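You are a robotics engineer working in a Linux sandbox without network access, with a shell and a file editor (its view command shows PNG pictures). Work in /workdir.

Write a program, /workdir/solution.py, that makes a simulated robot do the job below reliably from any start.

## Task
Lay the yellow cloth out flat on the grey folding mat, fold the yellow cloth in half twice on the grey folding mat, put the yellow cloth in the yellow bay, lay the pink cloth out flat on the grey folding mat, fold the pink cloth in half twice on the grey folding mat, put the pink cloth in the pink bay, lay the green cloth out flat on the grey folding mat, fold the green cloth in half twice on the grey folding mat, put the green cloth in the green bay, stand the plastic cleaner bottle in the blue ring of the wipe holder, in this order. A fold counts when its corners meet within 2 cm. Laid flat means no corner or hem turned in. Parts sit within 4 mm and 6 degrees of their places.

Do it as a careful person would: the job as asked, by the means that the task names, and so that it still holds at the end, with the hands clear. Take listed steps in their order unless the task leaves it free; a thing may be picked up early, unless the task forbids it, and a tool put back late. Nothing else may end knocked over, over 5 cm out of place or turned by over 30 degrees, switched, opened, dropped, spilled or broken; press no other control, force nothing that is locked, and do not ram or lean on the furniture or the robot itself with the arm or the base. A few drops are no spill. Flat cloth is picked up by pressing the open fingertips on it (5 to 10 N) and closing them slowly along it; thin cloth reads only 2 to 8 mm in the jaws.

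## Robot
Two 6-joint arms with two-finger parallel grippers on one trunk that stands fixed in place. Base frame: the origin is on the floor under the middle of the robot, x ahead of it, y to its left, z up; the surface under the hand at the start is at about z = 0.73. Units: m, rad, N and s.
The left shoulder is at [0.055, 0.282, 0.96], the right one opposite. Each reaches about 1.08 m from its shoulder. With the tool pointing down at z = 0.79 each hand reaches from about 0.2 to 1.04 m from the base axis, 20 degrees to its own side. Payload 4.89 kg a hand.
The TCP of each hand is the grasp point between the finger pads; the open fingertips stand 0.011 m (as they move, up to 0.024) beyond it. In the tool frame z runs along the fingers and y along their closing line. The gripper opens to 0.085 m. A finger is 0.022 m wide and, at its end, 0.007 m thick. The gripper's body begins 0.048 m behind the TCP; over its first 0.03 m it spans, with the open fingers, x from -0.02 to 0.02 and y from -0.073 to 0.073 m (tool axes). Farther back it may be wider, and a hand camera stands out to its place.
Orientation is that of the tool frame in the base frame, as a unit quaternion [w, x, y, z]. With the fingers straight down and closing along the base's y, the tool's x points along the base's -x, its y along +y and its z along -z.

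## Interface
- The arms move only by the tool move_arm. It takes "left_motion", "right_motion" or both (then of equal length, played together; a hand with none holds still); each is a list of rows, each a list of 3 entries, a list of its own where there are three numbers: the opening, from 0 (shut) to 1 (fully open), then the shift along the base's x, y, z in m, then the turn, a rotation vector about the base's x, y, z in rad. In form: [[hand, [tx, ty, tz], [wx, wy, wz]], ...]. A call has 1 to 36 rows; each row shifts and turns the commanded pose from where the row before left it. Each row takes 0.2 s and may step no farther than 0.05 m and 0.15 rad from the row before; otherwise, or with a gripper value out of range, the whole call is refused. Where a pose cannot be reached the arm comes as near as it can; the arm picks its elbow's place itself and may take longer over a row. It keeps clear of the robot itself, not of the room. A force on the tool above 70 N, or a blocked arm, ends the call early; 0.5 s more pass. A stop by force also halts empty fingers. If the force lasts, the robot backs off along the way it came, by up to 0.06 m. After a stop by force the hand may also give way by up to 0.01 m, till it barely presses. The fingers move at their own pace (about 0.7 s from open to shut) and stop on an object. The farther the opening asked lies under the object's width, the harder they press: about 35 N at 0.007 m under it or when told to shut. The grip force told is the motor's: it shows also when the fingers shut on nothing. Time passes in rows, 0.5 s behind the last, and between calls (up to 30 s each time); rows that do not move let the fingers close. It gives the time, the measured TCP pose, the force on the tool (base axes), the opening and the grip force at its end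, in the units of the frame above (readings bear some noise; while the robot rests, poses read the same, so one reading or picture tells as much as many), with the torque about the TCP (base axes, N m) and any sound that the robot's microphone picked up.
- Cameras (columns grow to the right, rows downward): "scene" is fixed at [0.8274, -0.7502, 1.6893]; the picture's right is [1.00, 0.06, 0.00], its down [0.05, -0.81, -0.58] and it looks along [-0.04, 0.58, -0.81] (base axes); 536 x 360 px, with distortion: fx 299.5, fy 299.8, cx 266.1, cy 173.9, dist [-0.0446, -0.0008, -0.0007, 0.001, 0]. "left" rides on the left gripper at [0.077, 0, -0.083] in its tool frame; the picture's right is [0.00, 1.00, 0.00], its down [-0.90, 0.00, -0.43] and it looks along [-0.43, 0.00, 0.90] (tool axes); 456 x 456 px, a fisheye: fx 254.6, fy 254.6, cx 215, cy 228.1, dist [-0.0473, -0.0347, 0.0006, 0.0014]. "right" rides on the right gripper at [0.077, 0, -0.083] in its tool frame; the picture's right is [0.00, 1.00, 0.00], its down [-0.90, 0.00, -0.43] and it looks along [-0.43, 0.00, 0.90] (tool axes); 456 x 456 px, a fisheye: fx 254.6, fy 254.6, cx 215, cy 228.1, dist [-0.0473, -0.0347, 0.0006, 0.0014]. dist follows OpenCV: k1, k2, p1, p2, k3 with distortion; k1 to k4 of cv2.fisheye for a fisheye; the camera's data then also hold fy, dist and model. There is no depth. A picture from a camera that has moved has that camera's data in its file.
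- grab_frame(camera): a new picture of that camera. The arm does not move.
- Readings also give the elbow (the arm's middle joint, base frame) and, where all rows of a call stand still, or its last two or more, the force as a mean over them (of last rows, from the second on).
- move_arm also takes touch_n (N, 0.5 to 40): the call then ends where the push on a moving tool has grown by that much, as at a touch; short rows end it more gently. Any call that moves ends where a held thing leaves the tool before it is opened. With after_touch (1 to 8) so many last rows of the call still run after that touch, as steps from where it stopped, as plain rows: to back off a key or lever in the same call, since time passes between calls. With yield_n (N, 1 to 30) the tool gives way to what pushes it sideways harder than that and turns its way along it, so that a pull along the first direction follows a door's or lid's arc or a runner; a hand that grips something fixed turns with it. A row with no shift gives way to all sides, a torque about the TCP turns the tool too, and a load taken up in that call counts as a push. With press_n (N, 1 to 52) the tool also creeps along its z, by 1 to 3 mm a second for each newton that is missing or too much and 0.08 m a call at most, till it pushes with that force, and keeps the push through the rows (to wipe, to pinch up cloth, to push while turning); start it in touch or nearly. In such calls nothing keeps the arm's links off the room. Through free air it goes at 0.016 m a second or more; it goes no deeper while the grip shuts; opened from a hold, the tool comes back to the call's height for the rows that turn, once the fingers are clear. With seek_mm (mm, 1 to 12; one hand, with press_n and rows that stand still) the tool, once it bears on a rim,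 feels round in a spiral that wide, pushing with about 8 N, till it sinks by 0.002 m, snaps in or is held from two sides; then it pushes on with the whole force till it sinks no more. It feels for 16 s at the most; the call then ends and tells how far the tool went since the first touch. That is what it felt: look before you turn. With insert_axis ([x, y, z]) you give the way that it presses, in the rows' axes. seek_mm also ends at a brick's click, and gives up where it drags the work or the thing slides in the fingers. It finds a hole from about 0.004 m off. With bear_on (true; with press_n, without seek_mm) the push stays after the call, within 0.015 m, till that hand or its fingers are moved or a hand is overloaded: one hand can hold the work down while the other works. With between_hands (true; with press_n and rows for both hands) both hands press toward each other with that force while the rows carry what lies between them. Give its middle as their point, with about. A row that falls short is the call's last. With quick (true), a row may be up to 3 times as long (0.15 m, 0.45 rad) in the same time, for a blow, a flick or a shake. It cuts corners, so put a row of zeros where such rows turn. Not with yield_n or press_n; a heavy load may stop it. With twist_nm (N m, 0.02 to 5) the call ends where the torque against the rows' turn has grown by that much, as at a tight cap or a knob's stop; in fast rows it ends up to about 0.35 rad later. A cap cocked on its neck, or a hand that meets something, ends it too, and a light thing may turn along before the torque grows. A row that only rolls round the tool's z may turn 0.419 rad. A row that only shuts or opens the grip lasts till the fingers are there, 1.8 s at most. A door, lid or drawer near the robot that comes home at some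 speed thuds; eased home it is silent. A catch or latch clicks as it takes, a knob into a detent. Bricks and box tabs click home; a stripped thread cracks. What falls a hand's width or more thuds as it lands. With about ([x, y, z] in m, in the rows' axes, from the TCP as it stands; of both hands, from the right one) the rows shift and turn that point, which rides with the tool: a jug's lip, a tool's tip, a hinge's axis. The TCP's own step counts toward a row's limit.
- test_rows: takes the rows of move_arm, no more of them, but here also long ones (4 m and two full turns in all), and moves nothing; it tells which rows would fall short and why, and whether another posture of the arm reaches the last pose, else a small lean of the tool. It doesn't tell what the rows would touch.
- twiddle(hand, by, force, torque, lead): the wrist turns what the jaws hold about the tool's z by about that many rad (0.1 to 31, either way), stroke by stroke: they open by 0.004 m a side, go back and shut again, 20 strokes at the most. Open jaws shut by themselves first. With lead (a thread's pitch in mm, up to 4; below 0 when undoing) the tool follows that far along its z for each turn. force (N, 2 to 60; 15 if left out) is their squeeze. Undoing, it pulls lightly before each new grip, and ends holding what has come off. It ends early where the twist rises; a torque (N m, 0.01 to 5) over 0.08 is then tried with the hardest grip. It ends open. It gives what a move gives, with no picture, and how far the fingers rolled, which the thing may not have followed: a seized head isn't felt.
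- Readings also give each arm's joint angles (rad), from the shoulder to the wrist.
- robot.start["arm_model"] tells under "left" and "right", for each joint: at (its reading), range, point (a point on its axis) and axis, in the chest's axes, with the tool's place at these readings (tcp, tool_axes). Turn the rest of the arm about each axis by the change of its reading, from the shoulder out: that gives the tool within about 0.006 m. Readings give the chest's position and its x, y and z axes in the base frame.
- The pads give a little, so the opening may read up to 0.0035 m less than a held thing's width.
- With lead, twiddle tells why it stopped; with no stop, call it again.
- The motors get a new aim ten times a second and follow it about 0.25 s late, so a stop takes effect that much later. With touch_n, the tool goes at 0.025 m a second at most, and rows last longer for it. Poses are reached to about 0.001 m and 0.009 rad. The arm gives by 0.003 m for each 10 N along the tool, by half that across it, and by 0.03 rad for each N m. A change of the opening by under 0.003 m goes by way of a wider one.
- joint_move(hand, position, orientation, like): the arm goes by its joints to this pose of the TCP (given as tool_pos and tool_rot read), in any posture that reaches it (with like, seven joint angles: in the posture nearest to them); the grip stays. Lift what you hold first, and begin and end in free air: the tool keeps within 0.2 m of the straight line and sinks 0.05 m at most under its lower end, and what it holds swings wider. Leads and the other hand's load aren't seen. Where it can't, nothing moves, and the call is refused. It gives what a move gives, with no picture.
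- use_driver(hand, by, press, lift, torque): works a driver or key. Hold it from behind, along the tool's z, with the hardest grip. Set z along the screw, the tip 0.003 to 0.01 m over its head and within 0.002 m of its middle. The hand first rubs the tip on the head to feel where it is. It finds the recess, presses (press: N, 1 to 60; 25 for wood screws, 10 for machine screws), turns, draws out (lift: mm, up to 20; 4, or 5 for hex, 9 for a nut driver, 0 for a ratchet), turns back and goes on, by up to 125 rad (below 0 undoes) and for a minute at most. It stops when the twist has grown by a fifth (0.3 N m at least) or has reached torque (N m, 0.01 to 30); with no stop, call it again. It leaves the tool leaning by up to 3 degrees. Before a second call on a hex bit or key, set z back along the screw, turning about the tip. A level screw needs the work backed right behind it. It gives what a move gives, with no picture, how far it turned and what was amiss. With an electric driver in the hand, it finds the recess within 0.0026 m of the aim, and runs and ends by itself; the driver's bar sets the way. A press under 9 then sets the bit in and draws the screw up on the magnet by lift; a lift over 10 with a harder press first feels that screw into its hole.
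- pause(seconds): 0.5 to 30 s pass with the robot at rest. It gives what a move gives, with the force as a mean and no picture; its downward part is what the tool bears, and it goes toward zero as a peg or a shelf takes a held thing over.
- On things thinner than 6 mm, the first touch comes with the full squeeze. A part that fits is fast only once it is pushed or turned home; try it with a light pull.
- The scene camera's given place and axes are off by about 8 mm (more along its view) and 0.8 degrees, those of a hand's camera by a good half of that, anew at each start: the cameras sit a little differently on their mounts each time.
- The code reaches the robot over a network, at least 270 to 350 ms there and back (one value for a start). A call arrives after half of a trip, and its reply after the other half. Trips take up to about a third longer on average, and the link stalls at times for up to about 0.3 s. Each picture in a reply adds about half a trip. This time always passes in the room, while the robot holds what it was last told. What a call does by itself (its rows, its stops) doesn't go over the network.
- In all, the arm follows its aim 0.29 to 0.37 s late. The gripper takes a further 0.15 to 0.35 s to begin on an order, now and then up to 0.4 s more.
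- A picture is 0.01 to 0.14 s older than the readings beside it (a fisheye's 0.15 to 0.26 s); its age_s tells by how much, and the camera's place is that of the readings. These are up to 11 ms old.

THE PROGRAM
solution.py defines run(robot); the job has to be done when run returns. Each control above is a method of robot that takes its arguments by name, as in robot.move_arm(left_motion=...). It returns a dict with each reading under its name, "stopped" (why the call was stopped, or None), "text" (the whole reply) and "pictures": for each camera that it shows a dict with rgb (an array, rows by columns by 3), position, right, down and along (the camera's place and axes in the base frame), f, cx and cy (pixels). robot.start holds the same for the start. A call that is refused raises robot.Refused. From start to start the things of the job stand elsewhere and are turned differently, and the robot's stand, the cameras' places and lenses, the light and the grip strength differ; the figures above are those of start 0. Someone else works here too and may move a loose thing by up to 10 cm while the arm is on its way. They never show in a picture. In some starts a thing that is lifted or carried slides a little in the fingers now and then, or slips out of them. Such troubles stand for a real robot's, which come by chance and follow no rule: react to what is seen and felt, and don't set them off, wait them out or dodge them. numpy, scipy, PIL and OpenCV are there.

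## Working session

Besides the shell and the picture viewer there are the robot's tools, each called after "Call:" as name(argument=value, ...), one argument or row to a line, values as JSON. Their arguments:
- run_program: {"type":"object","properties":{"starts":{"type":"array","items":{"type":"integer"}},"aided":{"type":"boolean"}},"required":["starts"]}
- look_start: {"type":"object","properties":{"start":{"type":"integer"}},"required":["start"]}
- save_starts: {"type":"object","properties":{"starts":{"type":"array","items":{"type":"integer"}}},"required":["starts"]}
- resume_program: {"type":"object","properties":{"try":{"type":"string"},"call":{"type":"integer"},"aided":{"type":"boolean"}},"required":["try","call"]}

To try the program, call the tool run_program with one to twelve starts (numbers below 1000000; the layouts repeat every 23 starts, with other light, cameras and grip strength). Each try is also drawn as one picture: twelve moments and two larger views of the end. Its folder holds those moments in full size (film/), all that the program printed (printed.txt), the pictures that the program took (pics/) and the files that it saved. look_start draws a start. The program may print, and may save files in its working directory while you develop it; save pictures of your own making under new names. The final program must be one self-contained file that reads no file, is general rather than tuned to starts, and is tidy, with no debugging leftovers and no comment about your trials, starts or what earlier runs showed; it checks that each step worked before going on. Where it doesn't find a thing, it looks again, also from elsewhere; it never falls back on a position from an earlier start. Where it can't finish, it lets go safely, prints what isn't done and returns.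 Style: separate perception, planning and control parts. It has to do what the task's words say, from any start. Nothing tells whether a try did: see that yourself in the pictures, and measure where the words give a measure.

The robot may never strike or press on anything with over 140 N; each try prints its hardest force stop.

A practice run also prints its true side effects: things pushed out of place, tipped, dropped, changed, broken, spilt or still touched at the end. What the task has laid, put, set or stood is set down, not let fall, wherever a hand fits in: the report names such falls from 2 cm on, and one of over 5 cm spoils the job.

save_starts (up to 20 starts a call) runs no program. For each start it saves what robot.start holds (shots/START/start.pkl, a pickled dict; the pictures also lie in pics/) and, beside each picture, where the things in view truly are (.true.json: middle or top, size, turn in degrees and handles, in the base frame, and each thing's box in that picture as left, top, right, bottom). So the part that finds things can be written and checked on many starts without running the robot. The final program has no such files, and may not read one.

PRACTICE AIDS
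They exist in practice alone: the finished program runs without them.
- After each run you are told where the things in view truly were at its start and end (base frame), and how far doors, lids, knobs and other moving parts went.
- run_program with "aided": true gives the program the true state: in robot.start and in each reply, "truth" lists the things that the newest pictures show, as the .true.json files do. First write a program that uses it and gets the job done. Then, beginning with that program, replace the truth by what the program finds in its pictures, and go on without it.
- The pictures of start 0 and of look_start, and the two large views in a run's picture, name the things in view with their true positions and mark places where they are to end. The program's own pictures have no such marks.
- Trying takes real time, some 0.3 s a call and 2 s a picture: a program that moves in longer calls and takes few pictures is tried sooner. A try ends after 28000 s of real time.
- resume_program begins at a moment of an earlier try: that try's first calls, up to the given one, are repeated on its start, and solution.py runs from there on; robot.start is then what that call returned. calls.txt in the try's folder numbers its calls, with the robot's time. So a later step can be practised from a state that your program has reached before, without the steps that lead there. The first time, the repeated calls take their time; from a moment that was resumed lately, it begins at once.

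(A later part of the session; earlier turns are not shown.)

```bash
cd /workdir; cat src/1_common.py; cat src/4_control.py
```

```text
"""Flattens three cloths, folds each twice, puts each in its bay and stands the bottle in its ring.

Three parts follow the shared helpers: perception (pictures to things on the table), planning
(things to grips and paths) and control (paths to robot calls, with a check after each step).
"""
import time
from contextlib import suppress
from dataclasses import dataclass, field, replace
from itertools import combinations, product

import cv2
import numpy as np
from scipy.optimize import least_squares
from scipy.spatial.transform import Rotation
import pickle  #DBG
LOGF = []  #DBG
def log(*a):  #DBG
    if not LOGF: LOGF.append(open('log.txt', 'w'))  #DBG
    print(*[np.round(x, 4).tolist() if isinstance(x, np.ndarray) else round(float(x), 4) if isinstance(x, (float, np.floating)) else x for x in a], file=LOGF[0], flush=True)  #DBG
OPT = {}  #DBG

HANDS = ("left", "right")
SIDE = {"left": 1.0, "right": -1.0}
OTHER = {"left": "right", "right": "left"}
CLOTHS = ("yellow", "pink", "green")
UP = np.array([0.0, 0.0, 1.0])

TABLE_Z = 0.73
TABLE_MIDDLE, TABLE_HALF = np.array([0.9, -0.07]), np.array([0.33, 0.6])     # the part that is searched
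MAT_Z = TABLE_Z + 0.003
HOLDER_FLOOR_Z = TABLE_Z + 0.005
HOLDER_WALL = 0.013         # its thickness
BAY_FRAME = 0.015
BOTTLE_WIDTH = 0.05
CAP_HEIGHT = 0.122          # of the cap's middle over the bottle's foot
CLOTH_SIDE = 0.256
CLOTH_THICKNESS = 0.0012
STACK_Z = TABLE_Z + 0.01    # the top of a folded cloth


def norm(v):
    return np.linalg.norm(v, axis=-1)


def unit(v):
    v = np.asarray(v, float)
    return v / np.maximum(norm(v), 1e-12)[..., None]


def heading(angle):
    return np.array([np.cos(angle), np.sin(angle)])


def bearing(v):
    return np.arctan2(v[..., 1], v[..., 0])


def wrap(angle, period=2 * np.pi):
    return (angle + period / 2) % period - period / 2


def perp(v):
    return np.array([-v[1], v[0]])


def turned(v, angle):
    return np.cos(angle) * v + np.sin(angle) * perp(v)


def cross(a, b):
    return a[..., 0] * b[..., 1] - a[..., 1] * b[..., 0]


def at(xy, z):
    return np.array([xy[0], xy[1], z])


def bell(x, width):
    return np.exp(-(x / width) ** 2)


@dataclass
class Square:
    """A square lying level at height z."""
    centre: np.ndarray
    yaw: float
    side: float
    z: float

    def point(self, ahead, left=0.0):
        return self.centre + ahead * heading(self.yaw) + left * perp(heading(self.yaw))

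    def normals(self):
        return np.array([heading(self.yaw + k * np.pi / 2) for k in range(4)])

    def outside(self, xy):
        """How far points lie outside the square; below zero inside it."""
        return ((np.asarray(xy) - self.centre) @ self.normals().T).max(-1) - self.side / 2


@dataclass
class Fold:
    """How a folded cloth lies."""
    hem: np.ndarray                 # the direction away from its first crease
    end: np.ndarray = None          # the direction away from its second crease
    corner: np.ndarray = None       # where its two bottom corners should lie

    @property
    def loose(self):
        """The direction in which the cloth's own corners lie."""
        return self.hem if self.end is None else unit(self.hem + self.end)




# ======================================================================================
# Control
# ======================================================================================

TROUBLE = ("its limit", "left the tool", "blocked")     # words in the robot's reasons for a stop
PATIENCE = 13000            # seconds for the cloths, before giving up
BOTTLE_GOES = 6


class Setback(Exception):
    """A step did not work out."""


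class Arms:
    """Plays stages on the robot and keeps track of the commanded poses."""

    def __init__(self, robot):
        self.robot = robot
        self.reading = robot.start
        self.mounts = {camera: np.zeros(6) for camera in (*HANDS, "scene")}
        self.poses = {hand: Pose.measured(self.reading[hand + "_tool_pos"], self.reading[hand + "_tool_rot"], OPEN, 0.0)
                      for hand in HANDS}
        self.n = 0; self.t0 = time.time(); self.tag = ''  #DBG

    def gap(self, hand):
        return self.reading[hand + "_finger_gap"]

    def measured(self, hand):
        pose = self.poses[hand]
        return Pose.measured(self.reading[hand + "_tool_pos"], self.reading[hand + "_tool_rot"], pose.gap, pose.yaw)

    def move(self, *stages, hands=HANDS, settle=False, stride=0.045, **options):
        """Returns whether a touch or search that was asked for ended the move; any other early end is a setback."""
        track = [self.poses, *steps(self.poses, [*stages, *[{}] * (2 * settle)], stride)]
        for first in range(0, len(track) - 1, 36):
            part = track[first:first + 37]
            rows = {hand + "_motion": [self.row(a[hand], b[hand]) for a, b in zip(part, part[1:])] for hand in hands}
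            try:
                self.reading = self.robot.move_arm(**rows, **options)
            except self.robot.Refused as refusal:
                raise Setback(f"a move was refused: {refusal}") from refusal
            self.poses = dict(part[-1])
            stopped = self.reading["stopped"]
            r = self.reading  #DBG
            log('t', r['time_s'], 'real', int(time.time() - self.t0), 'rows', len(part) - 1, options, [l[:150] for l in r['text'].split('\n') if not l.startswith(('left_', 'right_', 'chest', 'time_s', 'left joints', 'right joints', 'truth'))])  #DBG
            for h in hands: log('    ', h, r[h + '_tool_pos'], 'err', np.round(1000 * (np.array(r[h + '_tool_pos']) - self.poses[h].pos), 1), 'yaw %.2f lean %.2f' % (self.poses[h].yaw, norm(self.poses[h].lean)), 'F', r[h + '_ft_force'], 'gap', r[h + '_finger_gap'], r[h + '_finger_force'])  #DBG
            astray = any(norm(self.measured(hand).pos - self.poses[hand].pos) > 0.02 for hand in hands)
            at_rest = settle and first + 37 >= len(track)
            if stopped or astray or at_rest or "press_n" in options:
                for hand in hands:
                    give = 0.0003 * max(self.reading[hand + "_ft_force"][2], 0) * ("press_n" in options)
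                    self.poses[hand] = self.measured(hand).moved(-give * UP)
            if stopped and options.keys() & {"touch_n", "seek_mm"} and not any(word in stopped for word in TROUBLE):
                return True
            if stopped or (astray and "press_n" not in options):
                raise Setback(stopped or "a hand fell short of its goal")
        return False

    @staticmethod
    def row(a, b):
        turn = cv2.Rodrigues(b.axes @ a.axes.T)[0].ravel()
        return [float(min(b.gap / OPEN, 1)), (b.pos - a.pos).tolist(), turn.tolist()]

    def look(self, camera):
        picture = self.robot.grab_frame(camera=camera)["pictures"][camera]
        self.n += 1; log('look', self.n, camera, self.tag)  #DBG
        pickle.dump({'pic': picture, 'mount': self.mounts[camera]}, open('f%03d_%s_%s.pkl' % (self.n, camera, self.tag), 'wb'))  #DBG
        return View(camera, picture, self.mounts[camera])


class Job:
    """The steps of the job, each checked before the next."""

    def __init__(self, robot):
        self.arms = Arms(robot)
        self.plan = Planner()
        self.ring = None
        self.deadline = time.monotonic() + PATIENCE

    # ------------------------------------------------------------ moving and looking

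    def go(self, goal, first=()):
        """Takes the stages in first, then a free way to the goal, and comes to rest."""
        poses = self.arms.poses
        for stage in first:
            poses = {**poses, **stage}
        route = self.plan.route(poses, goal)
        if route is None:
            if first:
                self.arms.move(*first)
            raise Setback("there is no free way for the hands")
        self.arms.move(*first, *route, settle=True)

    def views_from(self, goal, cameras=HANDS):
        if any(norm(pose.pos - self.arms.poses[hand].pos) + abs(pose.yaw - self.arms.poses[hand].yaw) > 0.03
               for hand, pose in goal.items()):
            self.go(goal)
        return [self.arms.look(camera) for camera in cameras]

    def views_of(self, xy, hand=None):
        hand, goals = self.plan.viewpoints(xy, hand)
        goals.sort(key=lambda goal: norm(goal[hand].pos - self.arms.poses[hand].pos))
        return [self.views_from(goal, [hand])[0] for goal in goals]

    def close_view(self, xy):
        goal = {"right": self.plan.lookout("right", xy + [0.05, 0], height=0.07), "left": self.plan.park("left")}
        tag = self.arms.tag; self.arms.tag = ('lbay' if 'x' in tag else 'lmat') + tag; view = self.views_from(goal, ["right"])[0]; self.arms.tag = tag; return view  #DBG
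        return self.views_from(goal, ["right"])[0]

    def search(self, finder, views, what):
        """What finder makes of the views at hand, else of views from further places over the table."""
        found = finder(views)
        for ahead, left in ((0.75, 0.15), (0.92, 0.15), (0.75, 0.33), (0.92, 0.42), (0.7, 0.55)):
            if found is None:
                goal = {hand: self.plan.lookout(hand, [ahead, min(left * SIDE[hand], 0.36)], height=0.28) for hand in HANDS}
                found = finder(self.views_from(goal, (*HANDS, "scene")))
        if found is None:
            raise Setback(f"the {what} is not to be seen")
        return found

    def survey(self):
        """Finds the mat, the bays and the ring, and calibrates the hand cameras on the mat's edges."""
        def first(finder):
            return lambda views: next((found for found in map(finder, views) if found is not None), None)

        self.arms.tag = 'cal'  #DBG
        plan, scene = self.plan, self.arms.look("scene")
        plan.mat = self.search(first(find_mat), [scene], "mat")
        views = [view for goal in plan.calibration_poses() for view in self.views_from(goal)]
        plan.mat, mounts = calibrate(views, first(find_mat)(views) or plan.mat)
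        self.arms.mounts.update(mounts)
        plan.brink = find_brink(views, plan.mat)
        log('mat', plan.mat, mounts, plan.brink)  #DBG
        for colour in CLOTHS:
            plan.bays[colour] = self.search(first(lambda view: find_bay(view, colour)), views + [scene], colour + " bay")
        self.arms.tag = 'bays'  #DBG
        holder = np.mean([bay.centre for bay in plan.bays.values()], axis=0)
        close = self.views_of(holder + [0.05, 0])
        for colour, bay in plan.bays.items():
            nearest_first = sorted(close, key=lambda view: norm(view.place[:2] - bay.centre))
            plan.bays[colour] = first(lambda view: find_bay(view, colour))(nearest_first) or bay
        self.ring = self.search(lambda seen: find_ring(seen, holder), close, "blue ring")
        plan.cap = find_cap(views + close + [scene])
        log('bays', plan.bays, 'cap', plan.cap, self.ring)  #DBG

    def see(self, colour):
        """The cloth of this colour as it lies now."""
        plan = self.plan
        views = self.views_from(plan.watch())
        cap = find_cap(views)
        plan.cap = plan.cap if cap is None else cap
        spot = self.search(lambda seen: spot_cloth(seen, colour, plan.bays[colour]), views, colour + " cloth")
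        if plan.mat.outside(spot) > 0.0:
            views = self.views_of(spot)
        cloth = find_cloth(views, colour, Grid(spot, 0.25, 0.001), plan.mat.z, plan.bays)
        if cloth is None:
            raise Setback(f"the {colour} cloth is not where it was spotted")
        q = cloth.quad  #DBG
        log('SEE', self.arms.tag, 'area %.4f' % cloth.area, 'centre', q.centre, 'sides', q.sides, 'gaps', q.gaps, 'stray', q.stray, 'skew', q.skew, 'yaw', wrap(bearing(q.normals[0]), np.pi / 2))  #DBG
        return cloth

    # ------------------------------------------------------------ handling cloth

    def shut(self, targets, grips):
        """Presses the open fingertips on the cloth, shuts them, and eases off so that they grip in full."""
        arms, hands = self.arms, list(targets)
        closing = [{hand: pose.moved(gap=0.0) for hand, pose in targets.items()}]
        if any(grips[hand].drift is not None for hand in hands):
            closing = [{hand: pose.moved(at(share * grips[hand].drift, 0), (1 - share) * pose.gap)
                        for hand, pose in targets.items()} for share in np.linspace(0, 1, 9)[1:]] + [{}, {}]
        arms.move(targets, {}, {}, *closing, hands=hands, press_n=PRESS_FORCE)
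        arms.move({hand: arms.measured(hand).moved(0.0005 * UP) for hand in hands}, {}, hands=hands)
        weak = [hand for hand in hands if arms.reading[hand + "_finger_force"] < 15
                and arms.gap(hand) > (0.0013 if grips[hand].firm else 0.005)]
        if weak:
            eased = {hand: arms.poses[hand].moved(0.0012 * UP) for hand in weak}
            arms.move(eased, {hand: pose.moved(gap=arms.gap(hand) + 0.004) for hand, pose in eased.items()}, eased, {}, hands=weak)

    def tip_pleats(self, grips):
        """A pleat with a flat top props the fingers apart; taken again a little aside, it tips over."""
        arms = self.arms
        for aside in (0.004, -0.008):
            propped = {hand: arms.poses[hand] for hand, grip in grips.items()
                       if grip.firm and grip.drift is None and arms.gap(hand) > 0.008}
            if propped:
                log('PROPPED', {h: arms.gap(h) for h in propped})  #DBG
                opened = {hand: pose.moved(0.002 * UP, 0.024) for hand, pose in propped.items()}
                arms.move(opened, {}, hands=list(propped))
                self.shut({hand: pose.moved(aside * pose.axes[:, 1]) for hand, pose in opened.items()},
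                          {hand: replace(grips[hand], drift=None) for hand in propped})

    def pinch(self, handling):
        """Pinches the cloth at each grip; a miss is tried again further in."""
        arms, grips = self.arms, handling.grips
        arms.move(*handling.approach, settle=True)
        targets = handling.approach[-1]
        for _ in range(2):
            self.shut(targets, grips)
            self.tip_pleats(grips)
            targets = {hand: pose.moved(at(grips[hand].inward, 0), pose.gap + 0.004)
                       for hand, pose in targets.items() if not grips[hand].least <= arms.gap(hand) <= grips[hand].most}
            log('PINCH', {h: arms.gap(h) for h in grips})  #DBG
            if not targets:
                return
            opened = {hand: arms.poses[hand].moved(0.002 * UP, 0.02) for hand in targets}
            arms.move(opened, {}, {hand: pose.moved(0.012 * UP) for hand, pose in opened.items()},
                      {hand: pose.moved(0.012 * UP) for hand, pose in targets.items()}, {}, targets, hands=list(targets))
        raise Setback("the fingers did not get hold of the cloth")

    def handle(self, handling, colour):
        """Pinches the cloth up, lays it down, lets go and returns where the fingers left it."""
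        plan, arms, hands = self.plan, self.arms, list(handling.grips)
        self.pinch(handling)
        first = {hand: arms.gap(hand) for hand in hands}
        stride = 0.035 if any(grip.firm for grip in handling.grips.values()) else 0.045
        arms.move(*handling.lift, hands=hands, stride=stride)
        lay = handling.lay
        if handling.stretch > 0:
            top = dict(arms.poses)
            apart = unit(top["left"].tip - top["right"].tip) * handling.stretch / 2
            arms.move({hand: top[hand].moved(SIDE[hand] * apart) for hand in HANDS}, touch_n=2.0)
            lay = plan.stretched(lay, top, arms.poses)
        if any(arms.gap(hand) < grip.least - 0.0003 for hand, grip in handling.grips.items()):
            raise Setback("the cloth slipped out")
        # A bundle is not pressed on the mat, where it may catch.
        bundled = [hand for hand in hands if not handling.grips[hand].firm and (first[hand] > 0.0045 or arms.gap(hand) > 0.0032)]
        log('BUNDLED', bundled)  #DBG
        last = {hand: pose.moved(0.011 * (hand in bundled) * UP) for hand, pose in lay[-1].items()}
        arms.move(*lay[:-1], last, hands=hands, stride=stride)
        held = [pose.tip[:2] for pose in lay[-1].values()]
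        if plan.inland(held[0]) < 0:
            cover = cover_behind(arms.look("scene"), colour, plan.mat.point(-plan.brink))
            log('COVER', cover)  #DBG
            if cover < 0.5:
                raise Setback("the cloth might slide off the table")
        self.release(hands, [[entry for entry in step if entry[0] not in bundled] for step in handling.parting])
        return held

    def slide(self, slide):
        """Presses the fingertips on the cloth, slides them and lifts them off again."""
        arms, hands = self.arms, list(slide.grips)
        arms.move(*slide.approach, settle=True)
        stride = 0.004 * (len(hands) + len(slide.goal) - 1)
        arms.move({}, {}, {}, {}, slide.goal, {}, hands=hands, stride=stride, press_n=slide.force)
        self.go(self.plan.watch(), [{hand: arms.poses[hand].moved(rise * UP) for hand in hands} for rise in (0.008, 0.03)])

    def release(self, hands, parting=()):
        """Lets go, pressing on the cloth through the steps of a parting, and brings the hands back over the mat."""
        arms = self.arms
        held = {hand: arms.poses[hand] for hand in hands}
        opening = [{hand: held[hand].moved(at(shift, 0) + (tip_length(0) - tip_length(gap)) * held[hand].axis, gap)
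                    for hand, shift, gap in step} for step in parting]
        if any(opening):
            arms.move({}, {}, {}, *opening, hands=list(opening[0]), stride=0.008, press_n=PARTING_FORCE)
        opened = {hand: pose.moved(0.002 * UP, arms.gap(hand) + 0.014) for hand, pose in held.items() if arms.poses[hand].gap == 0}
        poses = {**arms.poses, **opened}
        back = {hand: poses[hand].moved(-0.03 * poses[hand].axis) for hand in hands}
        up = {hand: reaching(hand, pose.tip + 0.06 * UP, pose.yaw, pose.gap, pose.lean) for hand, pose in back.items()}
        self.go(self.plan.watch(), [opened] * 4 * bool(opened) + [back, up])

    def recover(self):
        """After a setback: clears the hands; what they hold aloft or over the table's edge is laid on the mat."""
        plan, arms = self.plan, self.arms
        inland = {hand: plan.inland(pose.tip[:2]) for hand, pose in arms.poses.items()}
        holding = [hand for hand, pose in arms.poses.items() if pose.gap == 0 and arms.gap(hand) > 0.001
                   and (pose.tip[2] > TABLE_Z + 0.04 or inland[hand] < 0.02)]
        free = {hand: arms.poses[hand].moved(gap=0.03) for hand in HANDS if hand not in holding}
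        raised = {}
        for hand, pose in {**arms.poses, **free}.items():
            xy = pose.tip[:2] + (hand in holding) * max(0.12 - inland[hand], 0) * heading(plan.mat.yaw)
            raised[hand] = reaching(hand, at(xy, max(pose.tip[2], TABLE_Z + 0.15)), pose.yaw, pose.gap, pose.lean)
        arms.move(free, {}, {}, raised)
        if holding:
            hand = max(holding, key=arms.gap)
            other, (end, way) = OTHER[hand], list(plan.lanes())[4 + (hand == "right")]
            lane = [{hand: reaching(hand, at(end - back * way, plan.mat.z + height), arms.poses[hand].yaw, 0.0)}
                    for back, height in lay_track(0.3, 0.02, 0.012)]
            self.go({other: plan.park(other), **lane[0]}, [{other: arms.poses[other].moved(gap=0.03)}, {}, {}])
            arms.move(*lane[1:], hands=[hand])
            self.release([hand])

    def inspect(self, cloth, progress):
        """How often the cloth is neatly folded on the mat (else None) and, if twice, how far its layers reach."""
        if self.plan.mat.outside(cloth.quad.corners).max() > 0.003:
            return None, None
        if is_flat(cloth):
            return 0, None
        if progress.folds == 1 and is_halved(cloth):
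            return 1, None
        if progress.folds == 2 and is_quartered(cloth, progress.fold):
            view = self.close_view(cloth.centre)
            if is_smooth(view, cloth.centre, progress.fold):
                return 2, layer_ends(view, cloth, progress.fold)
        return None, None

    def is_in_bay(self, colour, fold):
        bay = self.plan.bays[colour]
        return is_stowed(self.views_of(bay.centre), colour, bay) and is_smooth(self.close_view(bay.centre), bay.centre, fold)

    def put_away(self, colour):
        """Lays a cloth flat, folds it twice and stows it; after a step that has spoilt it, lays it flat anew."""
        plan, arms = self.plan, self.arms
        progress, upset = Progress(), False
        while time.monotonic() < self.deadline:
            self.count = getattr(self, 'count', -1) + 1; arms.tag = '%s%d' % (colour[0], self.count)  #DBG
            go = None
            try:
                if upset:
                    self.recover()
                    upset = False
                cloth = self.see(colour)
                OPT.get('seen', lambda *a: 0)(self, cloth, progress)  #DBG
                progress.folds, ends = self.inspect(cloth, progress)
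                log('FOLDS', progress.folds); OPT.get('cap', lambda *a: 0)(self, cloth, progress)  #DBG
                go = plan.next_go(arms.poses, cloth, progress, ends, plan.bays[colour])
                if go is None:
                    raise Setback("no grip on the cloth can be reached")
                if isinstance(go, Slide):
                    self.slide(go)
                    progress = go.after
                else:
                    progress = replace(go.after, held=self.handle(go, colour))
                if progress.stowed: OPT.get('stowed', lambda *a: 0)(self, plan.bays[colour], progress)  #DBG
                if progress.stowed and self.is_in_bay(colour, progress.fold):
                    return
            except Setback as setback:  #DBG
                log('SETBACK', setback)  #DBG
#FINAL            except Setback:
                tried = [grip.xy for grip in go.grips.values()] if go else [plan.mat.centre]
                progress = Progress(None if progress.missed else progress.folds, progress.fold, progress.held,
                                    progress.missed + tried, progress.stroked, progress.towed)
                upset = True
        raise Setback(f"the {colour} cloth would not lie as it should")

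    # ------------------------------------------------------------ the bottle

    def see_cap(self, views=()):
        """The middle of the bottle's cap, from close by."""
        plan = self.plan
        if plan.cap is not None:
            views = self.views_of(plan.cap[:2] - [0.15, 0], "right")
        rough = self.search(find_cap, views, "bottle")
        if plan.cap is None or norm(rough - plan.cap) > 0.06:
            plan.cap = rough
            close = find_cap(self.views_of(rough[:2] - [0.15, 0], "right"))
            rough = rough if close is None else close
        plan.cap = rough
        log('CAP', rough)  #DBG
        return rough

    def grasp_bottle(self, cap):
        """Takes the upright bottle by its body; returns where its foot is and the hand's lean."""
        plan, arms = self.plan, self.arms
        foot = at(cap, cap[2] - CAP_HEIGHT if cap[2] - CAP_HEIGHT > TABLE_Z + 0.012 else TABLE_Z)
        lean = plan.bottle_lean(foot)
        if lean is None:
            raise Setback("the bottle is out of reach")
        grasp = plan.bottle_pose(foot, OPEN, lean)
        if not shows_cap(self.views_from({"right": grasp.moved(-0.1 * grasp.axis)}, ["right"])[0], cap):
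            raise Setback("the bottle is not where it was")
        arms.move({"right": grasp}, hands=["right"], stride=0.02, settle=True)
        arms.move({"right": grasp.moved(gap=0.0)}, hands=["right"], settle=True)
        if abs(arms.gap("right") - BOTTLE_WIDTH) > 0.008:
            raise Setback("the fingers missed the bottle")
        return foot, lean

    def seat_bottle(self, foot, lean):
        """Carries the held bottle over the ring and feels it in; if it won't go in, back to where it stood."""
        plan, arms = self.plan, self.arms

        def foot_height():
            return arms.measured("right").pos[2] - BOTTLE_GRIP - HOLDER_FLOOR_Z

        track = [{"right": plan.bottle_pose(point, 0.0, lean)} for point in plan.bottle_track(foot, self.ring)]
        arms.move(*track, hands=["right"], stride=0.03, settle=True)
        arms.look('right')  #DBG
        self.lower_bottle()
        log('FOOT', foot_height())  #DBG
        if foot_height() > 0.015:
            arms.move({}, {}, hands=["right"], press_n=10, seek_mm=8, insert_axis=[0, 0, -1])
            log('FOOT', foot_height())  #DBG
        if foot_height() > 0.022:
            arms.move(*track[::-1], hands=["right"], stride=0.03, settle=True)
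            raise Setback("the bottle does not go into the ring")
        self.free_bottle()
        plan.cap = at(self.ring.centre, HOLDER_FLOOR_Z + CAP_HEIGHT)

    def lower_bottle(self):
        """Lowers the held bottle until it stands on something."""
        pose = self.arms.poses["right"]
        self.arms.move({"right": replace(pose, pos=at(pose.pos, TABLE_Z + BOTTLE_GRIP - 0.005))},
                       hands=["right"], stride=0.004, touch_n=4.0)

    def free_bottle(self):
        pose = self.arms.poses["right"].moved(gap=OPEN)
        self.arms.move({"right": pose}, {}, {"right": pose.moved(-0.12 * pose.axis)}, hands=["right"], stride=0.02)

    def stand_bottle(self):
        """Stands the bottle in its ring and looks whether it is there."""
        arms = self.arms
        arms.tag = 'bottle'  #DBG
        for _ in range(BOTTLE_GOES):
            try:
                cap = self.see_cap()
                if norm(cap[:2] - self.ring.centre) < 0.01 and abs(cap[2] - CAP_HEIGHT - HOLDER_FLOOR_Z) < 0.012:
                    return
                if cap[2] < TABLE_Z + 0.09: raise Setback('lying')  #DBG
                self.seat_bottle(*self.grasp_bottle(cap))
            except Setback as setback:  #DBG
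                log('SETBACK', setback)  #DBG
#FINAL            except Setback:
                if arms.poses["right"].gap == 0 and arms.gap("right") > BOTTLE_WIDTH / 2:
                    self.lower_bottle()
                self.free_bottle()
        raise Setback("the bottle would not stand in its ring")

    def let_go(self):
        """Leaves the hands empty and away from the work, as far as the robot still can."""
        with suppress(Setback):
            self.recover()
        with suppress(Setback):
            self.go({hand: self.plan.park(hand) for hand in HANDS})


def run(robot):
    job = Job(robot)
    todo = [f"the {colour} cloth is not folded and in its bay" for colour in CLOTHS] + ["the bottle is not in its ring"]
    try:
        job.survey()
        for colour in CLOTHS:
            job.put_away(colour)
            todo.pop(0)
        job.stand_bottle()
        print("All three cloths lie folded in their bays, and the bottle stands in its ring.")
    except Setback as setback:
        job.let_go()
        print(f"Stopped, as {setback}. Not done: {'; '.join(todo)}.")
```

```bash
cd /workdir; cat src/3_planning.py | head -c 29000
```

```text
# ======================================================================================
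# Planning
# ======================================================================================

OPEN = 0.085
PRESS_FORCE = 9.0           # of the fingertips on the cloth, to pinch or to slide it
PARTING_FORCE = 5.0         # to draw a pleat flat
STROKE_FORCE = 3.5          # to smooth it
PINCH_GAP = 0.038           # fingers that start closer together often slide over the cloth
SHOULDER = {hand: np.array([0.06, 0.42 * SIDE[hand], 0.96]) for hand in HANDS}
UPPER_ARM, FOREARM, WRIST_OFFSET, WRIST_LINK, TOOL_LENGTH = 0.425, 0.392, 0.134, 0.1, 0.242
YAW_RANGE = 2.6             # how far a hand may be turned from its arm's heading
SHELF = np.array([0.775, 0.5])      # the arms stay out of the room beyond this x and y
BOTTLE_GRIP = 0.078         # how far over its foot the bottle is held
LEVEL = np.zeros(2)

# Balls that cover a hand with its camera: x, y, z in the tool frame, and the radius.
HAND_BALLS = np.array([[0, 0.018, 0, 0.02], [0, -0.018, 0, 0.02], [0, 0.048, -0.055, 0.025],
                       [0, -0.048, -0.055, 0.025], [0, 0, -0.1, 0.048], [0, 0, -0.16, 0.048],
                       [0.072, 0, -0.1, 0.038], [-0.04, 0, -0.125, 0.038], [0, 0, -0.26, 0.062]])


def tip_length(gap):
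    """How far the fingertips stand beyond the TCP."""
    return 0.024 - 0.013 * (gap / OPEN) ** 2.5


def lean_matrix(lean):
    return cv2.Rodrigues(np.array([lean[1], -lean[0], 0.0]))[0]


@dataclass
class Pose:
    """A hand pointing down, turned by yaw, its fingers then swung toward lean by |lean| rad.

    The fingers close across heading(yaw); the camera sits behind them, seen along that heading.
    """
    pos: np.ndarray
    yaw: float
    gap: float
    lean: np.ndarray

    @classmethod
    def measured(cls, position, quaternion, gap, near_yaw):
        axes = Rotation.from_quat(np.roll(quaternion, -1)).as_matrix()
        lean = unit(axes[:2, 2]) * np.arccos(np.clip(-axes[2, 2], -1, 1))
        yaw = bearing(-lean_matrix(lean).T @ axes[:, 0])
        return cls(np.array(position, float), near_yaw + wrap(yaw - near_yaw), gap, lean)

    @property
    def axes(self):
        c, s = heading(self.yaw)
        return lean_matrix(self.lean) @ np.array([[-c, -s, 0], [-s, c, 0], [0, 0, -1]])

    @property
    def axis(self):
        return -lean_matrix(self.lean)[:, 2]

    @property
    def tip(self):
        return self.pos + tip_length(self.gap) * self.axis

    def moved(self, shift=0.0, gap=None):
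        return replace(self, pos=self.pos + shift, gap=self.gap if gap is None else gap)

    def toward(self, goal, share):
        return Pose(self.pos + share * (goal.pos - self.pos), self.yaw + share * (goal.yaw - self.yaw),
                    goal.gap, self.lean + share * (goal.lean - self.lean))


def finger_dip(pose):
    """How far the lowest corner of a leaning hand's fingertips lies under their middle."""
    return 0.011 * abs(pose.axes[2, 0]) + (pose.gap / 2 + 0.007) * abs(pose.axes[2, 1])


def arm_heading(hand, point):
    out = point[:2] - SHOULDER[hand][:2]
    return bearing(out) + SIDE[hand] * np.arcsin(WRIST_OFFSET / max(norm(out), 0.14))


def wrist_points(hand, pose):
    """The three wrist joints, from the hand back to the forearm."""
    axis = pose.axis
    flange = pose.pos - TOOL_LENGTH * axis
    x, y = perp(heading(arm_heading(hand, flange)))
    middle = flange - WRIST_LINK * unit([-axis[2] * y, axis[2] * x, axis[0] * y - axis[1] * x])
    return flange, middle, middle + SIDE[hand] * WRIST_OFFSET * np.array([x, y, 0])


def spare_reach(hand, pose):
    return UPPER_ARM + FOREARM - norm(wrist_points(hand, pose)[2] - SHOULDER[hand])


def arm_balls(hand, pose):
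    """Balls that cover a hand, its wrist and its forearm."""
    flange, middle, wrist = wrist_points(hand, pose)
    span, back = norm(SHOULDER[hand] - wrist), unit(SHOULDER[hand] - wrist)
    cosine = min((FOREARM ** 2 + span ** 2 - UPPER_ARM ** 2) / (2 * FOREARM * span), 1)
    forearm = cosine * back + np.sqrt(1 - cosine ** 2) * unit(UP - back[2] * back)
    links = [flange, middle, (middle + wrist) / 2, wrist] + [wrist + s * forearm for s in (0.08, 0.16, 0.24)]
    return (np.vstack([pose.pos + HAND_BALLS[:, :3] @ pose.axes.T, links]),
            np.r_[HAND_BALLS[:, 3], np.full(len(links), 0.062)])


def reaching(hand, tip, yaw, gap, lean=LEVEL, way=None, spare=0.012):
    """The pose with the fingertips at tip, leaned further (toward way) as far as the reach needs."""
    way = heading(arm_heading(hand, tip)) if way is None else way
    for extra in np.arange(0, 1.0, 0.03):
        pose = Pose(tip, yaw, gap, lean + extra * way)
        pose = pose.moved(-tip_length(gap) * pose.axis)
        if spare_reach(hand, pose) >= spare:
            break
    return pose


def awkwardness(poses):
    """How far the hands are turned from where their cameras point away from each other."""
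    return sum(abs(pose.yaw + 0.6 * SIDE[hand]) for hand, pose in poses.items())


def steps(poses, stages, stride=0.045):
    """Both hands' poses, row by row, through the stages; a stage maps hands to their next poses."""
    for stage in stages:
        goal = {**poses, **stage}
        count = int(np.ceil(max(max(norm(goal[h].pos - poses[h].pos) / stride, 1,
                                    (abs(goal[h].yaw - poses[h].yaw) + norm(goal[h].lean - poses[h].lean)) / 0.145)
                                for h in HANDS)))
        for i in range(1, count + 1):
            yield {hand: poses[hand].toward(goal[hand], i / count) for hand in HANDS}
        poses = goal


def lay_track(hang, brush, last=0.003):
    """The fingertips' distance from their end and their height while they lay hanging cloth down.

    The track starts flat enough for the surface to brush the hem backward.
    """
    return [(hang + brush, hang + 0.02), (hang + brush - 0.07, hang - 0.03), (0.025, last + 0.017), (0.0, last)]


@dataclass
class Grip:
    """A pinch. Its directions are those at pick-up; they turn with the hand."""
    xy: np.ndarray          # where the fingertips come down, midway between them
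    ridge: np.ndarray       # along the pleat that they raise
    facing: np.ndarray      # what has to point forward when the cloth is laid
    inward: np.ndarray      # the step to a second try
    gap: float = PINCH_GAP
    parting: list = ()              # the shifts and openings that draw the pleat flat on letting go
    lean: np.ndarray = field(default_factory=LEVEL.copy)
    drift: np.ndarray = None        # the hand's shift while the fingers shut
    least: float = 0.0013           # the opening reads at least this much when all the layers are held
    most: float = OPEN              # and at most this much
    firm: bool = False              # whether no layer may creep in the fingers


@dataclass
class Progress:
    """What is known of a cloth beyond what the pictures show."""
    folds: int = None               # how often it is, or should now be, neatly folded; None while it isn't even flat
    fold: Fold = None
    held: list = field(default_factory=list)        # the points by which it was last laid
    missed: list = field(default_factory=list)      # where pinches have failed since
    stroked: list = field(default_factory=list)     # where it has been smoothed since
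    towed: bool = False
    stowed: bool = False


@dataclass
class Handling:
    """A go that lifts a cloth and lays it down. Approach, lift and lay are lists of stages."""
    grips: dict
    approach: list
    lift: list
    lay: list
    parting: list           # step by step, each hand with its shift and opening as it lets go
    stretch: float          # how far two hands may part to pull the cloth taut before they lay it
    after: Progress = field(default_factory=Progress)


@dataclass
class Slide:
    """A go in which the hands press on a cloth and one or both slide along the table, which leaves no pleat."""
    grips: dict
    approach: list
    goal: dict
    force: float
    after: Progress


class Planner:
    """Finds poses and paths that the arms can reach without meeting each other, the bottle or the shelf."""

    def __init__(self):
        self.mat = None
        self.brink = None
        self.bays = {}
        self.cap = None
        self.random = np.random.default_rng(0)

    # ------------------------------------------------------------ free motion

    def clear(self, poses):
        balls = {hand: arm_balls(hand, pose) for hand, pose in poses.items()}
        for hand, (points, radii) in balls.items():
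            pose = poses[hand]
            if spare_reach(hand, pose) < 0.002 or abs(pose.yaw - arm_heading(hand, pose.pos)) > YAW_RANGE:
                return False
            if (norm(np.maximum(SHELF - points[:, :2], 0)) < radii + 0.005).any():
                return False
            if self.cap is not None:
                over = np.maximum(points[:, 2] - self.cap[2], 0)
                if (np.hypot(norm(points[:, :2] - self.cap[:2]), over) < radii + 0.035).any():
                    return False
        if len(balls) < 2:
            return True
        (a, a_radii), (b, b_radii) = balls.values()
        return (norm(a[:, None] - b) - a_radii[:, None] - b_radii).min() > 0.012

    def passable(self, poses, stages):
        return all(self.clear(row) for row in list(steps(poses, stages))[:0:-2])

    def park(self, hand):
        return reaching(hand, np.array([0.6, 0.42 * SIDE[hand] - 0.04, TABLE_Z + 0.27]), 0.0, OPEN)

    def route(self, poses, goal):
        """Stages through free air to the goal, or None."""
        parked = {hand: self.park(hand) for hand in HANDS}
        for via in ([], *([{hand: pose}] for hand, pose in goal.items()), [parked]):
            if self.passable(poses, via + [{**poses, **goal}]):
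                return via + [{**poses, **goal}]
        return None

    def lookout(self, hand, xy, yaw=0.0, height=0.235):
        """A pose over a spot, drawn back toward the robot as far as it takes to be clear."""
        for back in np.arange(0, 0.3, 0.03):
            pose = reaching(hand, at(xy, TABLE_Z + height) - [back, 0, 0], yaw, OPEN)
            if self.clear({hand: pose}):
                break
        return pose

    def watch(self):
        """Both hands over the mat, where their cameras see all of it."""
        return {hand: self.lookout(hand, self.mat.centre + [0.01, 0.11 * SIDE[hand]]) for hand in HANDS}

    def calibration_poses(self):
        return [{hand: self.lookout(hand, self.mat.centre + [-0.06, apart * SIDE[hand]], yaw * SIDE[hand], height)
                 for hand in HANDS} for apart, yaw, height in ((0.16, 0.9, 0.26), (0.13, -0.9, 0.19))]

    def viewpoints(self, xy, hand=None):
        """A hand and two goals from which its camera sees a spot, with the other hand away."""
        hand = hand or ("left" if xy[1] > self.mat.centre[1] else "right")
        middle = np.clip(xy, [0.6, -0.6], [0.92, SHELF[1] - 0.2])
        return hand, [{hand: self.lookout(hand, middle + [0, side * SIDE[hand]]), OTHER[hand]: self.park(OTHER[hand])}
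                      for side in (0.07, -0.07)]

    # ------------------------------------------------------------ pinching and laying

    def inland(self, xy):
        """How far points lie from the table's front edge."""
        return (xy - self.mat.centre) @ heading(self.mat.yaw) + self.brink

    def off_holder(self, xy):
        """How far points lie outside the nearest bay; below zero in one."""
        return np.min([bay.outside(xy) for bay in self.bays.values()], axis=0)

    def floor(self, grip):
        """The height of the surface under a grip, or None where a finger would meet a wall or miss the table."""
        reach = grip.gap / 2 + 0.007
        points = np.array([grip.xy + a * 0.011 * grip.ridge + b * reach * perp(grip.ridge)
                           for a in (-1, 1) for b in np.linspace(-1, 1, 5)])
        outside = self.off_holder(points)
        if outside.min() > HOLDER_WALL + 0.004 and self.inland(points).min() > 0:
            return self.mat.z
        return HOLDER_FLOOR_Z if outside.max() < -0.003 else None

    def pinch_poses(self, hand, grip):
        """The poses just over the cloth in which a hand can make this grip."""
        ahead, z = arm_heading(hand, grip.xy), self.floor(grip)
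        for yaw in ahead + wrap(bearing(grip.ridge) + np.array([0, np.pi]) - ahead) if z else ():
            way = heading(ahead + wrap(yaw - ahead, np.pi))
            pose = reaching(hand, at(grip.xy, z + 0.003), yaw, grip.gap, grip.lean, way, spare=0.006)
            if norm(pose.lean - grip.lean) < 0.45 and self.clear({hand: pose}):
                yield pose.moved(finger_dip(pose) * UP)

    def choices(self, grips):
        """All the ways to pose the hands for these grips, the easiest first."""
        poses = product(*(self.pinch_poses(*item) for item in grips.items()))
        return sorted((dict(zip(grips, choice)) for choice in poses), key=awkwardness)

    def approach(self, poses, pinches):
        over = {hand: reaching(hand, pose.tip + 0.07 * UP, pose.yaw, pose.gap, pose.lean) for hand, pose in pinches.items()}
        stages = self.route(poses, {**{hand: self.park(hand) for hand in HANDS}, **over})
        return stages and stages + [{hand: pose.moved(0.01 * UP) for hand, pose in pinches.items()}, pinches]

    def carry(self, poses, grips, end, way, track, z=None, tilt=0.0, stretch=0.0):
        """The go that lifts the cloth at these grips and lays it toward way along a track, or None.

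        The point midway between the hands ends at end, and the hands then lean ahead by tilt.
        """
        z = self.mat.z if z is None else z
        middle = np.mean([grip.xy for grip in grips.values()], axis=0)
        over_holder = self.off_holder([middle, end]).min() < 0
        facing = sum(grip.facing for grip in grips.values())
        if len(grips) == 2:
            normal = perp(grips["left"].xy - middle)
            facing = normal * np.sign(normal @ facing)
        turn = wrap(bearing(way) - bearing(facing))
        spins = {hand: turn + wrap(bearing(way) - bearing(grip.facing) - turn) for hand, grip in grips.items()}

        def held(pinches, point, share=1.0, lean=LEVEL):
            stage = {}
            for hand, grip in grips.items():
                pose = reaching(hand, point + at(turned(grip.xy - middle, share * turn), 0),
                                pinches[hand].yaw + share * spins[hand], 0.0, turned(grip.lean, share * turn) + lean)
                stage[hand] = pose.moved(finger_dip(pose) * UP)
            return stage

        for pinches in self.choices(grips):
            points = [at(end - back * way, z + height) for back, height in track]
            lay = [held(pinches, point, lean=-way * tilt * (1 - back / track[0][0])) for point, (back, _) in zip(points, track)]
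            if not (self.clear(pinches) and all(self.clear(stage) for stage in lay)):
                continue
            raised = at(middle, points[0][2] if over_holder else min(z + 0.13, points[0][2]))
            shares = (0.0, 0.35, 0.7) if abs(turn) > 0.4 else (0.0,)
            lift = [held(pinches, raised + share * (points[0] - raised), share) for share in shares] + lay[:1]
            approach = self.approach(poses, pinches)
            if approach and self.passable(approach[-3], approach[-2:] + lift + lay[1:]):
                parting = zip(*([(hand, turned(shift, spins[hand]), gap) for shift, gap in grip.parting]
                                for hand, grip in grips.items()))
                return Handling(grips, approach, lift, lay[1:], list(parting), stretch)
        return None

    def slide(self, poses, grips, goals, turn, force, after):
        """The go that presses the fingertips on the cloth at these grips and slides them to the goals, or None."""
        for presses in self.choices(grips):
            goal = {hand: reaching(hand, at(xy, presses[hand].tip[2]), presses[hand].yaw + turn, presses[hand].gap, spare=0.006)
                    for hand, xy in goals.items()}
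            approach = self.clear(presses) and self.clear({**presses, **goal}) and self.approach(poses, presses)
            if approach:
                return Slide(grips, approach, goal, force, after)
        return None

    # ------------------------------------------------------------ laying flat

    def lanes(self):
        """The end and the direction of each line along which a cloth can be drawn out over the mat."""
        for slant, side in product((0.65, -0.65, 0.0), (1, -1)):
            way = side * heading(self.mat.yaw + np.pi / 2 + slant)
            middle = self.mat.point(-0.025, 0.005) if slant else self.mat.point(-0.05, 0.06)
            yield middle + 0.155 * way, way

    def trail(self, poses, grip, cloth):
        """One hand lifts the cloth and draws it out in a line, so that its corners show."""
        def cost(hand, end, way):
            crowded = min(cloth.room(end - back * way) for back in (0, 0.1, 0.2, 0.3, 0.36)) < 0.07
            far = max(norm(xy - SHOULDER[hand][:2]) for xy in (grip.xy, end, end - 0.37 * way))
            return abs(wrap(bearing(way) - bearing(grip.facing))) / 2 + 5 * norm(end - 0.37 * way - grip.xy) + 5 * crowded + 8 * far

        for hand, (end, way) in sorted(product(HANDS, self.lanes()), key=lambda choice: cost(choice[0], *choice[1])):
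            found = self.carry(poses, {hand: grip}, end, way, lay_track(0.32, 0.05, 0.01))
            if found:
                return found
        return None

    def spread(self, poses, option):
        """Two hands lift the cloth, pull it taut and lay it over the mat.

        A cloth that hangs square is draped: it is let go beyond the table's edge, where the pleats fall open.
        """
        ahead = heading(self.mat.yaw)
        plans = []
        for pair in (option.grips, option.grips[::-1]):
            line = pair[0].xy - pair[1].xy
            turn = abs(wrap(bearing(line) - self.mat.yaw - np.pi / 2))
            side = np.sign(cross(pair[0].facing + pair[1].facing, line))
            if turn < 1.95:
                plans.append((turn + side * option.square, pair, side))
        for _, pair, side in sorted(plans, key=lambda plan: plan[0]):
            width = norm(pair[0].xy - pair[1].xy)
            aside, stretch = max(width - CLOTH_SIDE, 0) / 2, max(option.span - width, 0)
            if option.square:
                grips = [replace(grip, facing=-side * grip.facing, parting=()) for grip in pair]
                end = self.mat.point(-self.brink - (0.01 if side < 0 else 0.022), aside)
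                found = self.carry(poses, dict(zip(HANDS, grips)), end, -ahead, lay_track(0.21, 0.05), tilt=0.4, stretch=stretch)
                option.kind += 'D' if side < 0 else 'V'  #DBG
            else:
                end = self.mat.point(0.07 * side - 0.012, aside)
                found = self.carry(poses, dict(zip(HANDS, pair)), end, side * ahead, lay_track(0.22, 0.045, 0.007), stretch=stretch)
            if found:
                return found
        return None

    def tow(self, poses, cloth):
        """Both hands slide a spread cloth by its far corners until it lies in the middle of the mat."""
        ahead, left = self.mat.normals()[:2]
        tips = [tip for tip in cloth.tips if self.inland(tip.xy) > 0.1]
        ends = [max(tips, key=lambda tip: tip.xy @ (ahead + SIDE[hand] * left), default=None) for hand in HANDS]
        if ends[0] is ends[1] or abs(norm(ends[0].xy - ends[1].xy) / CLOTH_SIDE - 1) > 0.12:
            return None
        along, width = unit(ends[0].xy - ends[1].xy), max(norm(ends[0].xy - ends[1].xy), CLOTH_SIDE) + 0.002
        gap, turn = 0.012, wrap(bearing(left) - bearing(along))
        back, inset = max(0.011, *(0.006 + 1.4 * norm(cloth.border_point(tip.xy) - tip.xy) for tip in ends)), 0.012
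        grips = {hand: Grip(tip.xy + back * perp(along) - inset * SIDE[hand] * along, perp(along), ahead, LEVEL, gap)
                 for hand, tip in zip(HANDS, ends)}
        goals = {hand: self.mat.point(CLOTH_SIDE / 2 - 0.012 - back, SIDE[hand] * (width / 2 - inset)) for hand in HANDS}
        found = self.slide(poses, grips, goals, turn, PRESS_FORCE,
                           Progress(held=[goal - CLOTH_SIDE * ahead for goal in goals.values()], towed=True))
        if found: log('chosen', 'TOW', {h: (np.round(g.xy, 3).tolist(), round(float(bearing(g.ridge)), 2)) for h, g in grips.items()})  #DBG
        return found

    def smooth(self, poses, cloth, progress):
        """One hand holds a nearly flat cloth down while the other strokes its worst corner or hem outward.

        The stroke runs along the weave, which doesn't stretch. It can't undo what lies tucked under the far hem.
        """
        depth, xy, normals = find_flaw(cloth)
        ahead = heading(self.mat.yaw)
        tried = any(norm(xy - before) < 0.04 for before in progress.stroked)
        if tried or depth > 0.04 or min(normal @ ahead for normal in normals) > 0.7:
            return None
        after = replace(progress, stroked=progress.stroked + [xy])
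        out, *aside = sorted(normals, key=lambda normal: abs(normal @ ahead))
        end = xy - 0.011 * sum(aside)
        stroke = Grip(end - ((1.4 if aside else 2) * depth + 0.016) * out, perp(out), out, LEVEL, 0.0)
        for lean, hand in product((0.0, 0.15, 0.3, 0.45), sorted(HANDS, key=lambda hand: -SIDE[hand] * out[1])):
            hold = Grip(end - 0.225 * out - 0.006 * sum(aside), out, out, LEVEL, 0.012, lean=lean * out)
            found = self.slide(poses, {hand: stroke, OTHER[hand]: hold}, {hand: end + 0.008 * out}, 0.0, STROKE_FORCE, after)
            if found:
                log('chosen', 'RUB%.0f' % (1000 * depth), {h: (np.round(g.xy, 3).tolist(), round(float(bearing(g.ridge)), 2)) for h, g in found.grips.items()})  #DBG
                return found
        return None

    def stretched(self, lay, top, taut):
        """The stages of a lay for hands that have parted from top to taut; it shifts clear of the holder."""
        apart = unit(top["left"].tip - top["right"].tip)
        before, after = ((poses["left"].tip - poses["right"].tip) @ apart for poses in (top, taut))
        gained = max(after - before - 0.004, 0)
        aside = (max(before + gained, CLOTH_SIDE) - max(before, CLOTH_SIDE)) / 2
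        log('STRETCH', after, gained)  #DBG
        return [{hand: reaching(hand, pose.tip + (SIDE[hand] * gained / 2 + aside) * apart, pose.yaw, pose.gap, pose.lean)
                 for hand, pose in stage.items()} for stage in lay]

    def flatten(self, poses, cloth, progress):
        """The most promising next go at a cloth that does not lie flat on the mat."""
        def rank(option):
            misses = sum(norm(grip.xy - xy) < 0.012 for grip in option.grips for xy in progress.missed)
            return option.score * 0.3 ** misses * np.exp(0.15 * self.random.standard_normal())

        draped = self.inland(cloth.outline).min() < 0.005 and cloth.area > 0.55 * CLOTH_SIDE ** 2
        found = self.tow(poses, cloth) if (draped or is_flat(cloth)) and not progress.towed else None
        if not found and cloth.area > 0.88 * CLOTH_SIDE ** 2 and self.mat.outside(cloth.outline).max() < 0.003:
            found = self.smooth(poses, cloth, progress)
        if found:
            return found
        cloth.tips = [tip for tip in cloth.tips if self.inland(tip.xy) > 0.012]
        options = sorted(flattening_options(cloth, progress.held, progress.fold), key=rank, reverse=True)
        log('options', [(o.kind, round(float(o.score), 2)) for o in options[:6]])  #DBG
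        for option in options:
            found = self.spread(poses, option) if len(option.grips) == 2 else self.trail(poses, option.grips[0], cloth)
            if found:
                log('chosen', option.kind + '%.2f' % option.score, {h: (np.round(g.xy, 3).tolist(), round(float(bearing(g.ridge)), 2)) for h, g in found.grips.items()})  #DBG
                return found
        return None

    # ------------------------------------------------------------ folding and putting away

    def first_fold(self, poses, cloth):
        """Both hands lift the cloth by its middle line and lay it down doubled, turned to suit the next fold."""
        quad = cloth.quad
        sides = {hand: np.argmax(SIDE[hand] * quad.normals @ perp(heading(self.mat.yaw))) for hand in HANDS}
        along = unit(quad.middles[sides["left"]] - quad.middles[sides["right"]])
        for slant, side in ((1.02, 1), (0.9, 1), (0.7, -1), (-0.9, 1), (-0.9, -1)):
            facing, way = -side * perp(along), side * heading(self.mat.yaw + slant)
            grips = {hand: Grip(quad.middles[k] - 0.014 * SIDE[hand] * along - 0.002 * facing, along, facing,
                                -0.008 * SIDE[hand] * along, firm=True) for hand, k in sides.items()}
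            found = self.carry(poses, grips, self.mat.point(-0.005) + 0.045 * way, way, lay_track(0.11, 0.06, 0.005))
            if found:
                log('chosen', 'F1', {h: (np.round(g.xy, 3).tolist(), round(float(bearing(g.ridge)), 2)) for h, g in found.grips.items()})  #DBG
                return replace(found, after=Progress(1, Fold(-way)))
        return None

    def second_fold(self, poses, cloth, fold):
        """Both hands take one end of the doubled cloth and lay it on the other.

        They stand close, so they lean apart; the one at the crease leans most, as its layers can't part.
        """
        quad, bite = cloth.quad, 0.04
        k = np.argmax(quad.normals @ fold.hem)
        ends = sorted(((k + 1) % 4, k - 1), key=lambda side: quad.middles[side] @ heading(self.mat.yaw))
        span = CLOTH_SIDE - 2 * bite
        track = [(span - 0.008, 0.008), (span / 2 + 0.008, 0.38 * span), (0.015, 0.019), (0.0, 0.007)]
        for lean, near in product((0.0, 0.06, 0.12, 0.25), ends):
            out, way = quad.normals[near], quad.normals[near - 2]
            hem = perp(out) * np.sign(perp(out) @ fold.hem)
            at_crease, at_hem = sorted(quad.corners[[near, near - 3]], key=lambda corner: corner @ hem)
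            drag = OPT.get('drag')  #DBG
            grips = [edge_grip(cloth.outermost(at_hem - 0.012 * hem, out), out, bite, 2, facing=way, lean=-lean * hem, least=0.0028,
                               parting=[(LEVEL, 0.012), (0.021 * way, 0.046), ((0.021 + drag) * way, 0.046)] if drag else (),  #DBG
                               ),
                     edge_grip(cloth.outermost(at_crease + 0.016 * hem, out), out, bite, 2, facing=way, lean=0.45 * hem, least=0.0018,
                               parting=[(LEVEL, 0.012), (0.021 * way, 0.046), ((0.021 + drag / 3) * way, 0.046)] if drag else (),  #DBG
                               )]
            grips.sort(key=lambda grip: -grip.xy[1])
            aside = (grips[0].xy + grips[1].xy - 2 * quad.middles[near]) @ hem / 2 + 0.002
            found = self.carry(poses, dict(zip(HANDS, grips)), quad.middles[near - 2] + aside * hem - bite * way, way, track)
            if found:
                log('chosen', 'FO', {h: (np.round(g.xy, 3).tolist(), round(float(bearing(g.ridge)), 2)) for h, g in found.grips.items()}, lean, way)  #DBG
                corner = quad.corners[np.argmax(quad.corners @ (way + hem))] - 0.004 * way     # lifting draws it back
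                return replace(found, after=Progress(2, Fold(hem, way, corner)))
        return None

    def even_up(self, poses, cloth, progress, top, lag):
        """One hand slides the top layer of the folded cloth, which ends at top, on by as much as it lags."""
        fold = progress.fold
        xy = (cloth.reach(fold.hem) - 0.017) * fold.hem + (top - 0.022) * fold.end
        for hand in HANDS[::-1]:
            found = self.slide(poses, {hand: Grip(xy, fold.end, fold.end, LEVEL, 0.012)}, {hand: xy + lag * fold.end}, 0.0,
                               OPT.get('force', 6.0), replace(progress, stroked=progress.stroked + [xy]))
            if found:
                log('chosen', 'EV%.0f' % (1000 * lag), {h: (np.round(g.xy, 3).tolist(), round(float(bearing(g.ridge)), 2)) for h, g in found.grips.items()})  #DBG
                return found
        return None

    def stow(self, poses, cloth, fold, bay):
        """One hand lifts the folded cloth by its four corners, which keeps them together, and lays it in its bay."""
        quad, bite, half = cloth.quad, 0.046, CLOTH_SIDE / np.sqrt(8)
        k = np.argmax(quad.corners @ fold.loose)
        out = unit(quad.normals[k] + quad.normals[k - 1])
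        grip = edge_grip(cloth.outermost(quad.corners[k], out), out, bite, 4, facing=out, least=0.00355, most=0.0056)
        hang = 2 * half - bite
        track = [(hang + 0.014, hang + 0.055), (hang + 0.014, hang + 0.008), (hang - 0.03, hang - 0.025), (0.02, 0.02), (0.0, 0.005)]
        for way in sorted((turned(normal, np.pi / 4) for normal in bay.normals()), key=lambda way: -way @ out):
```

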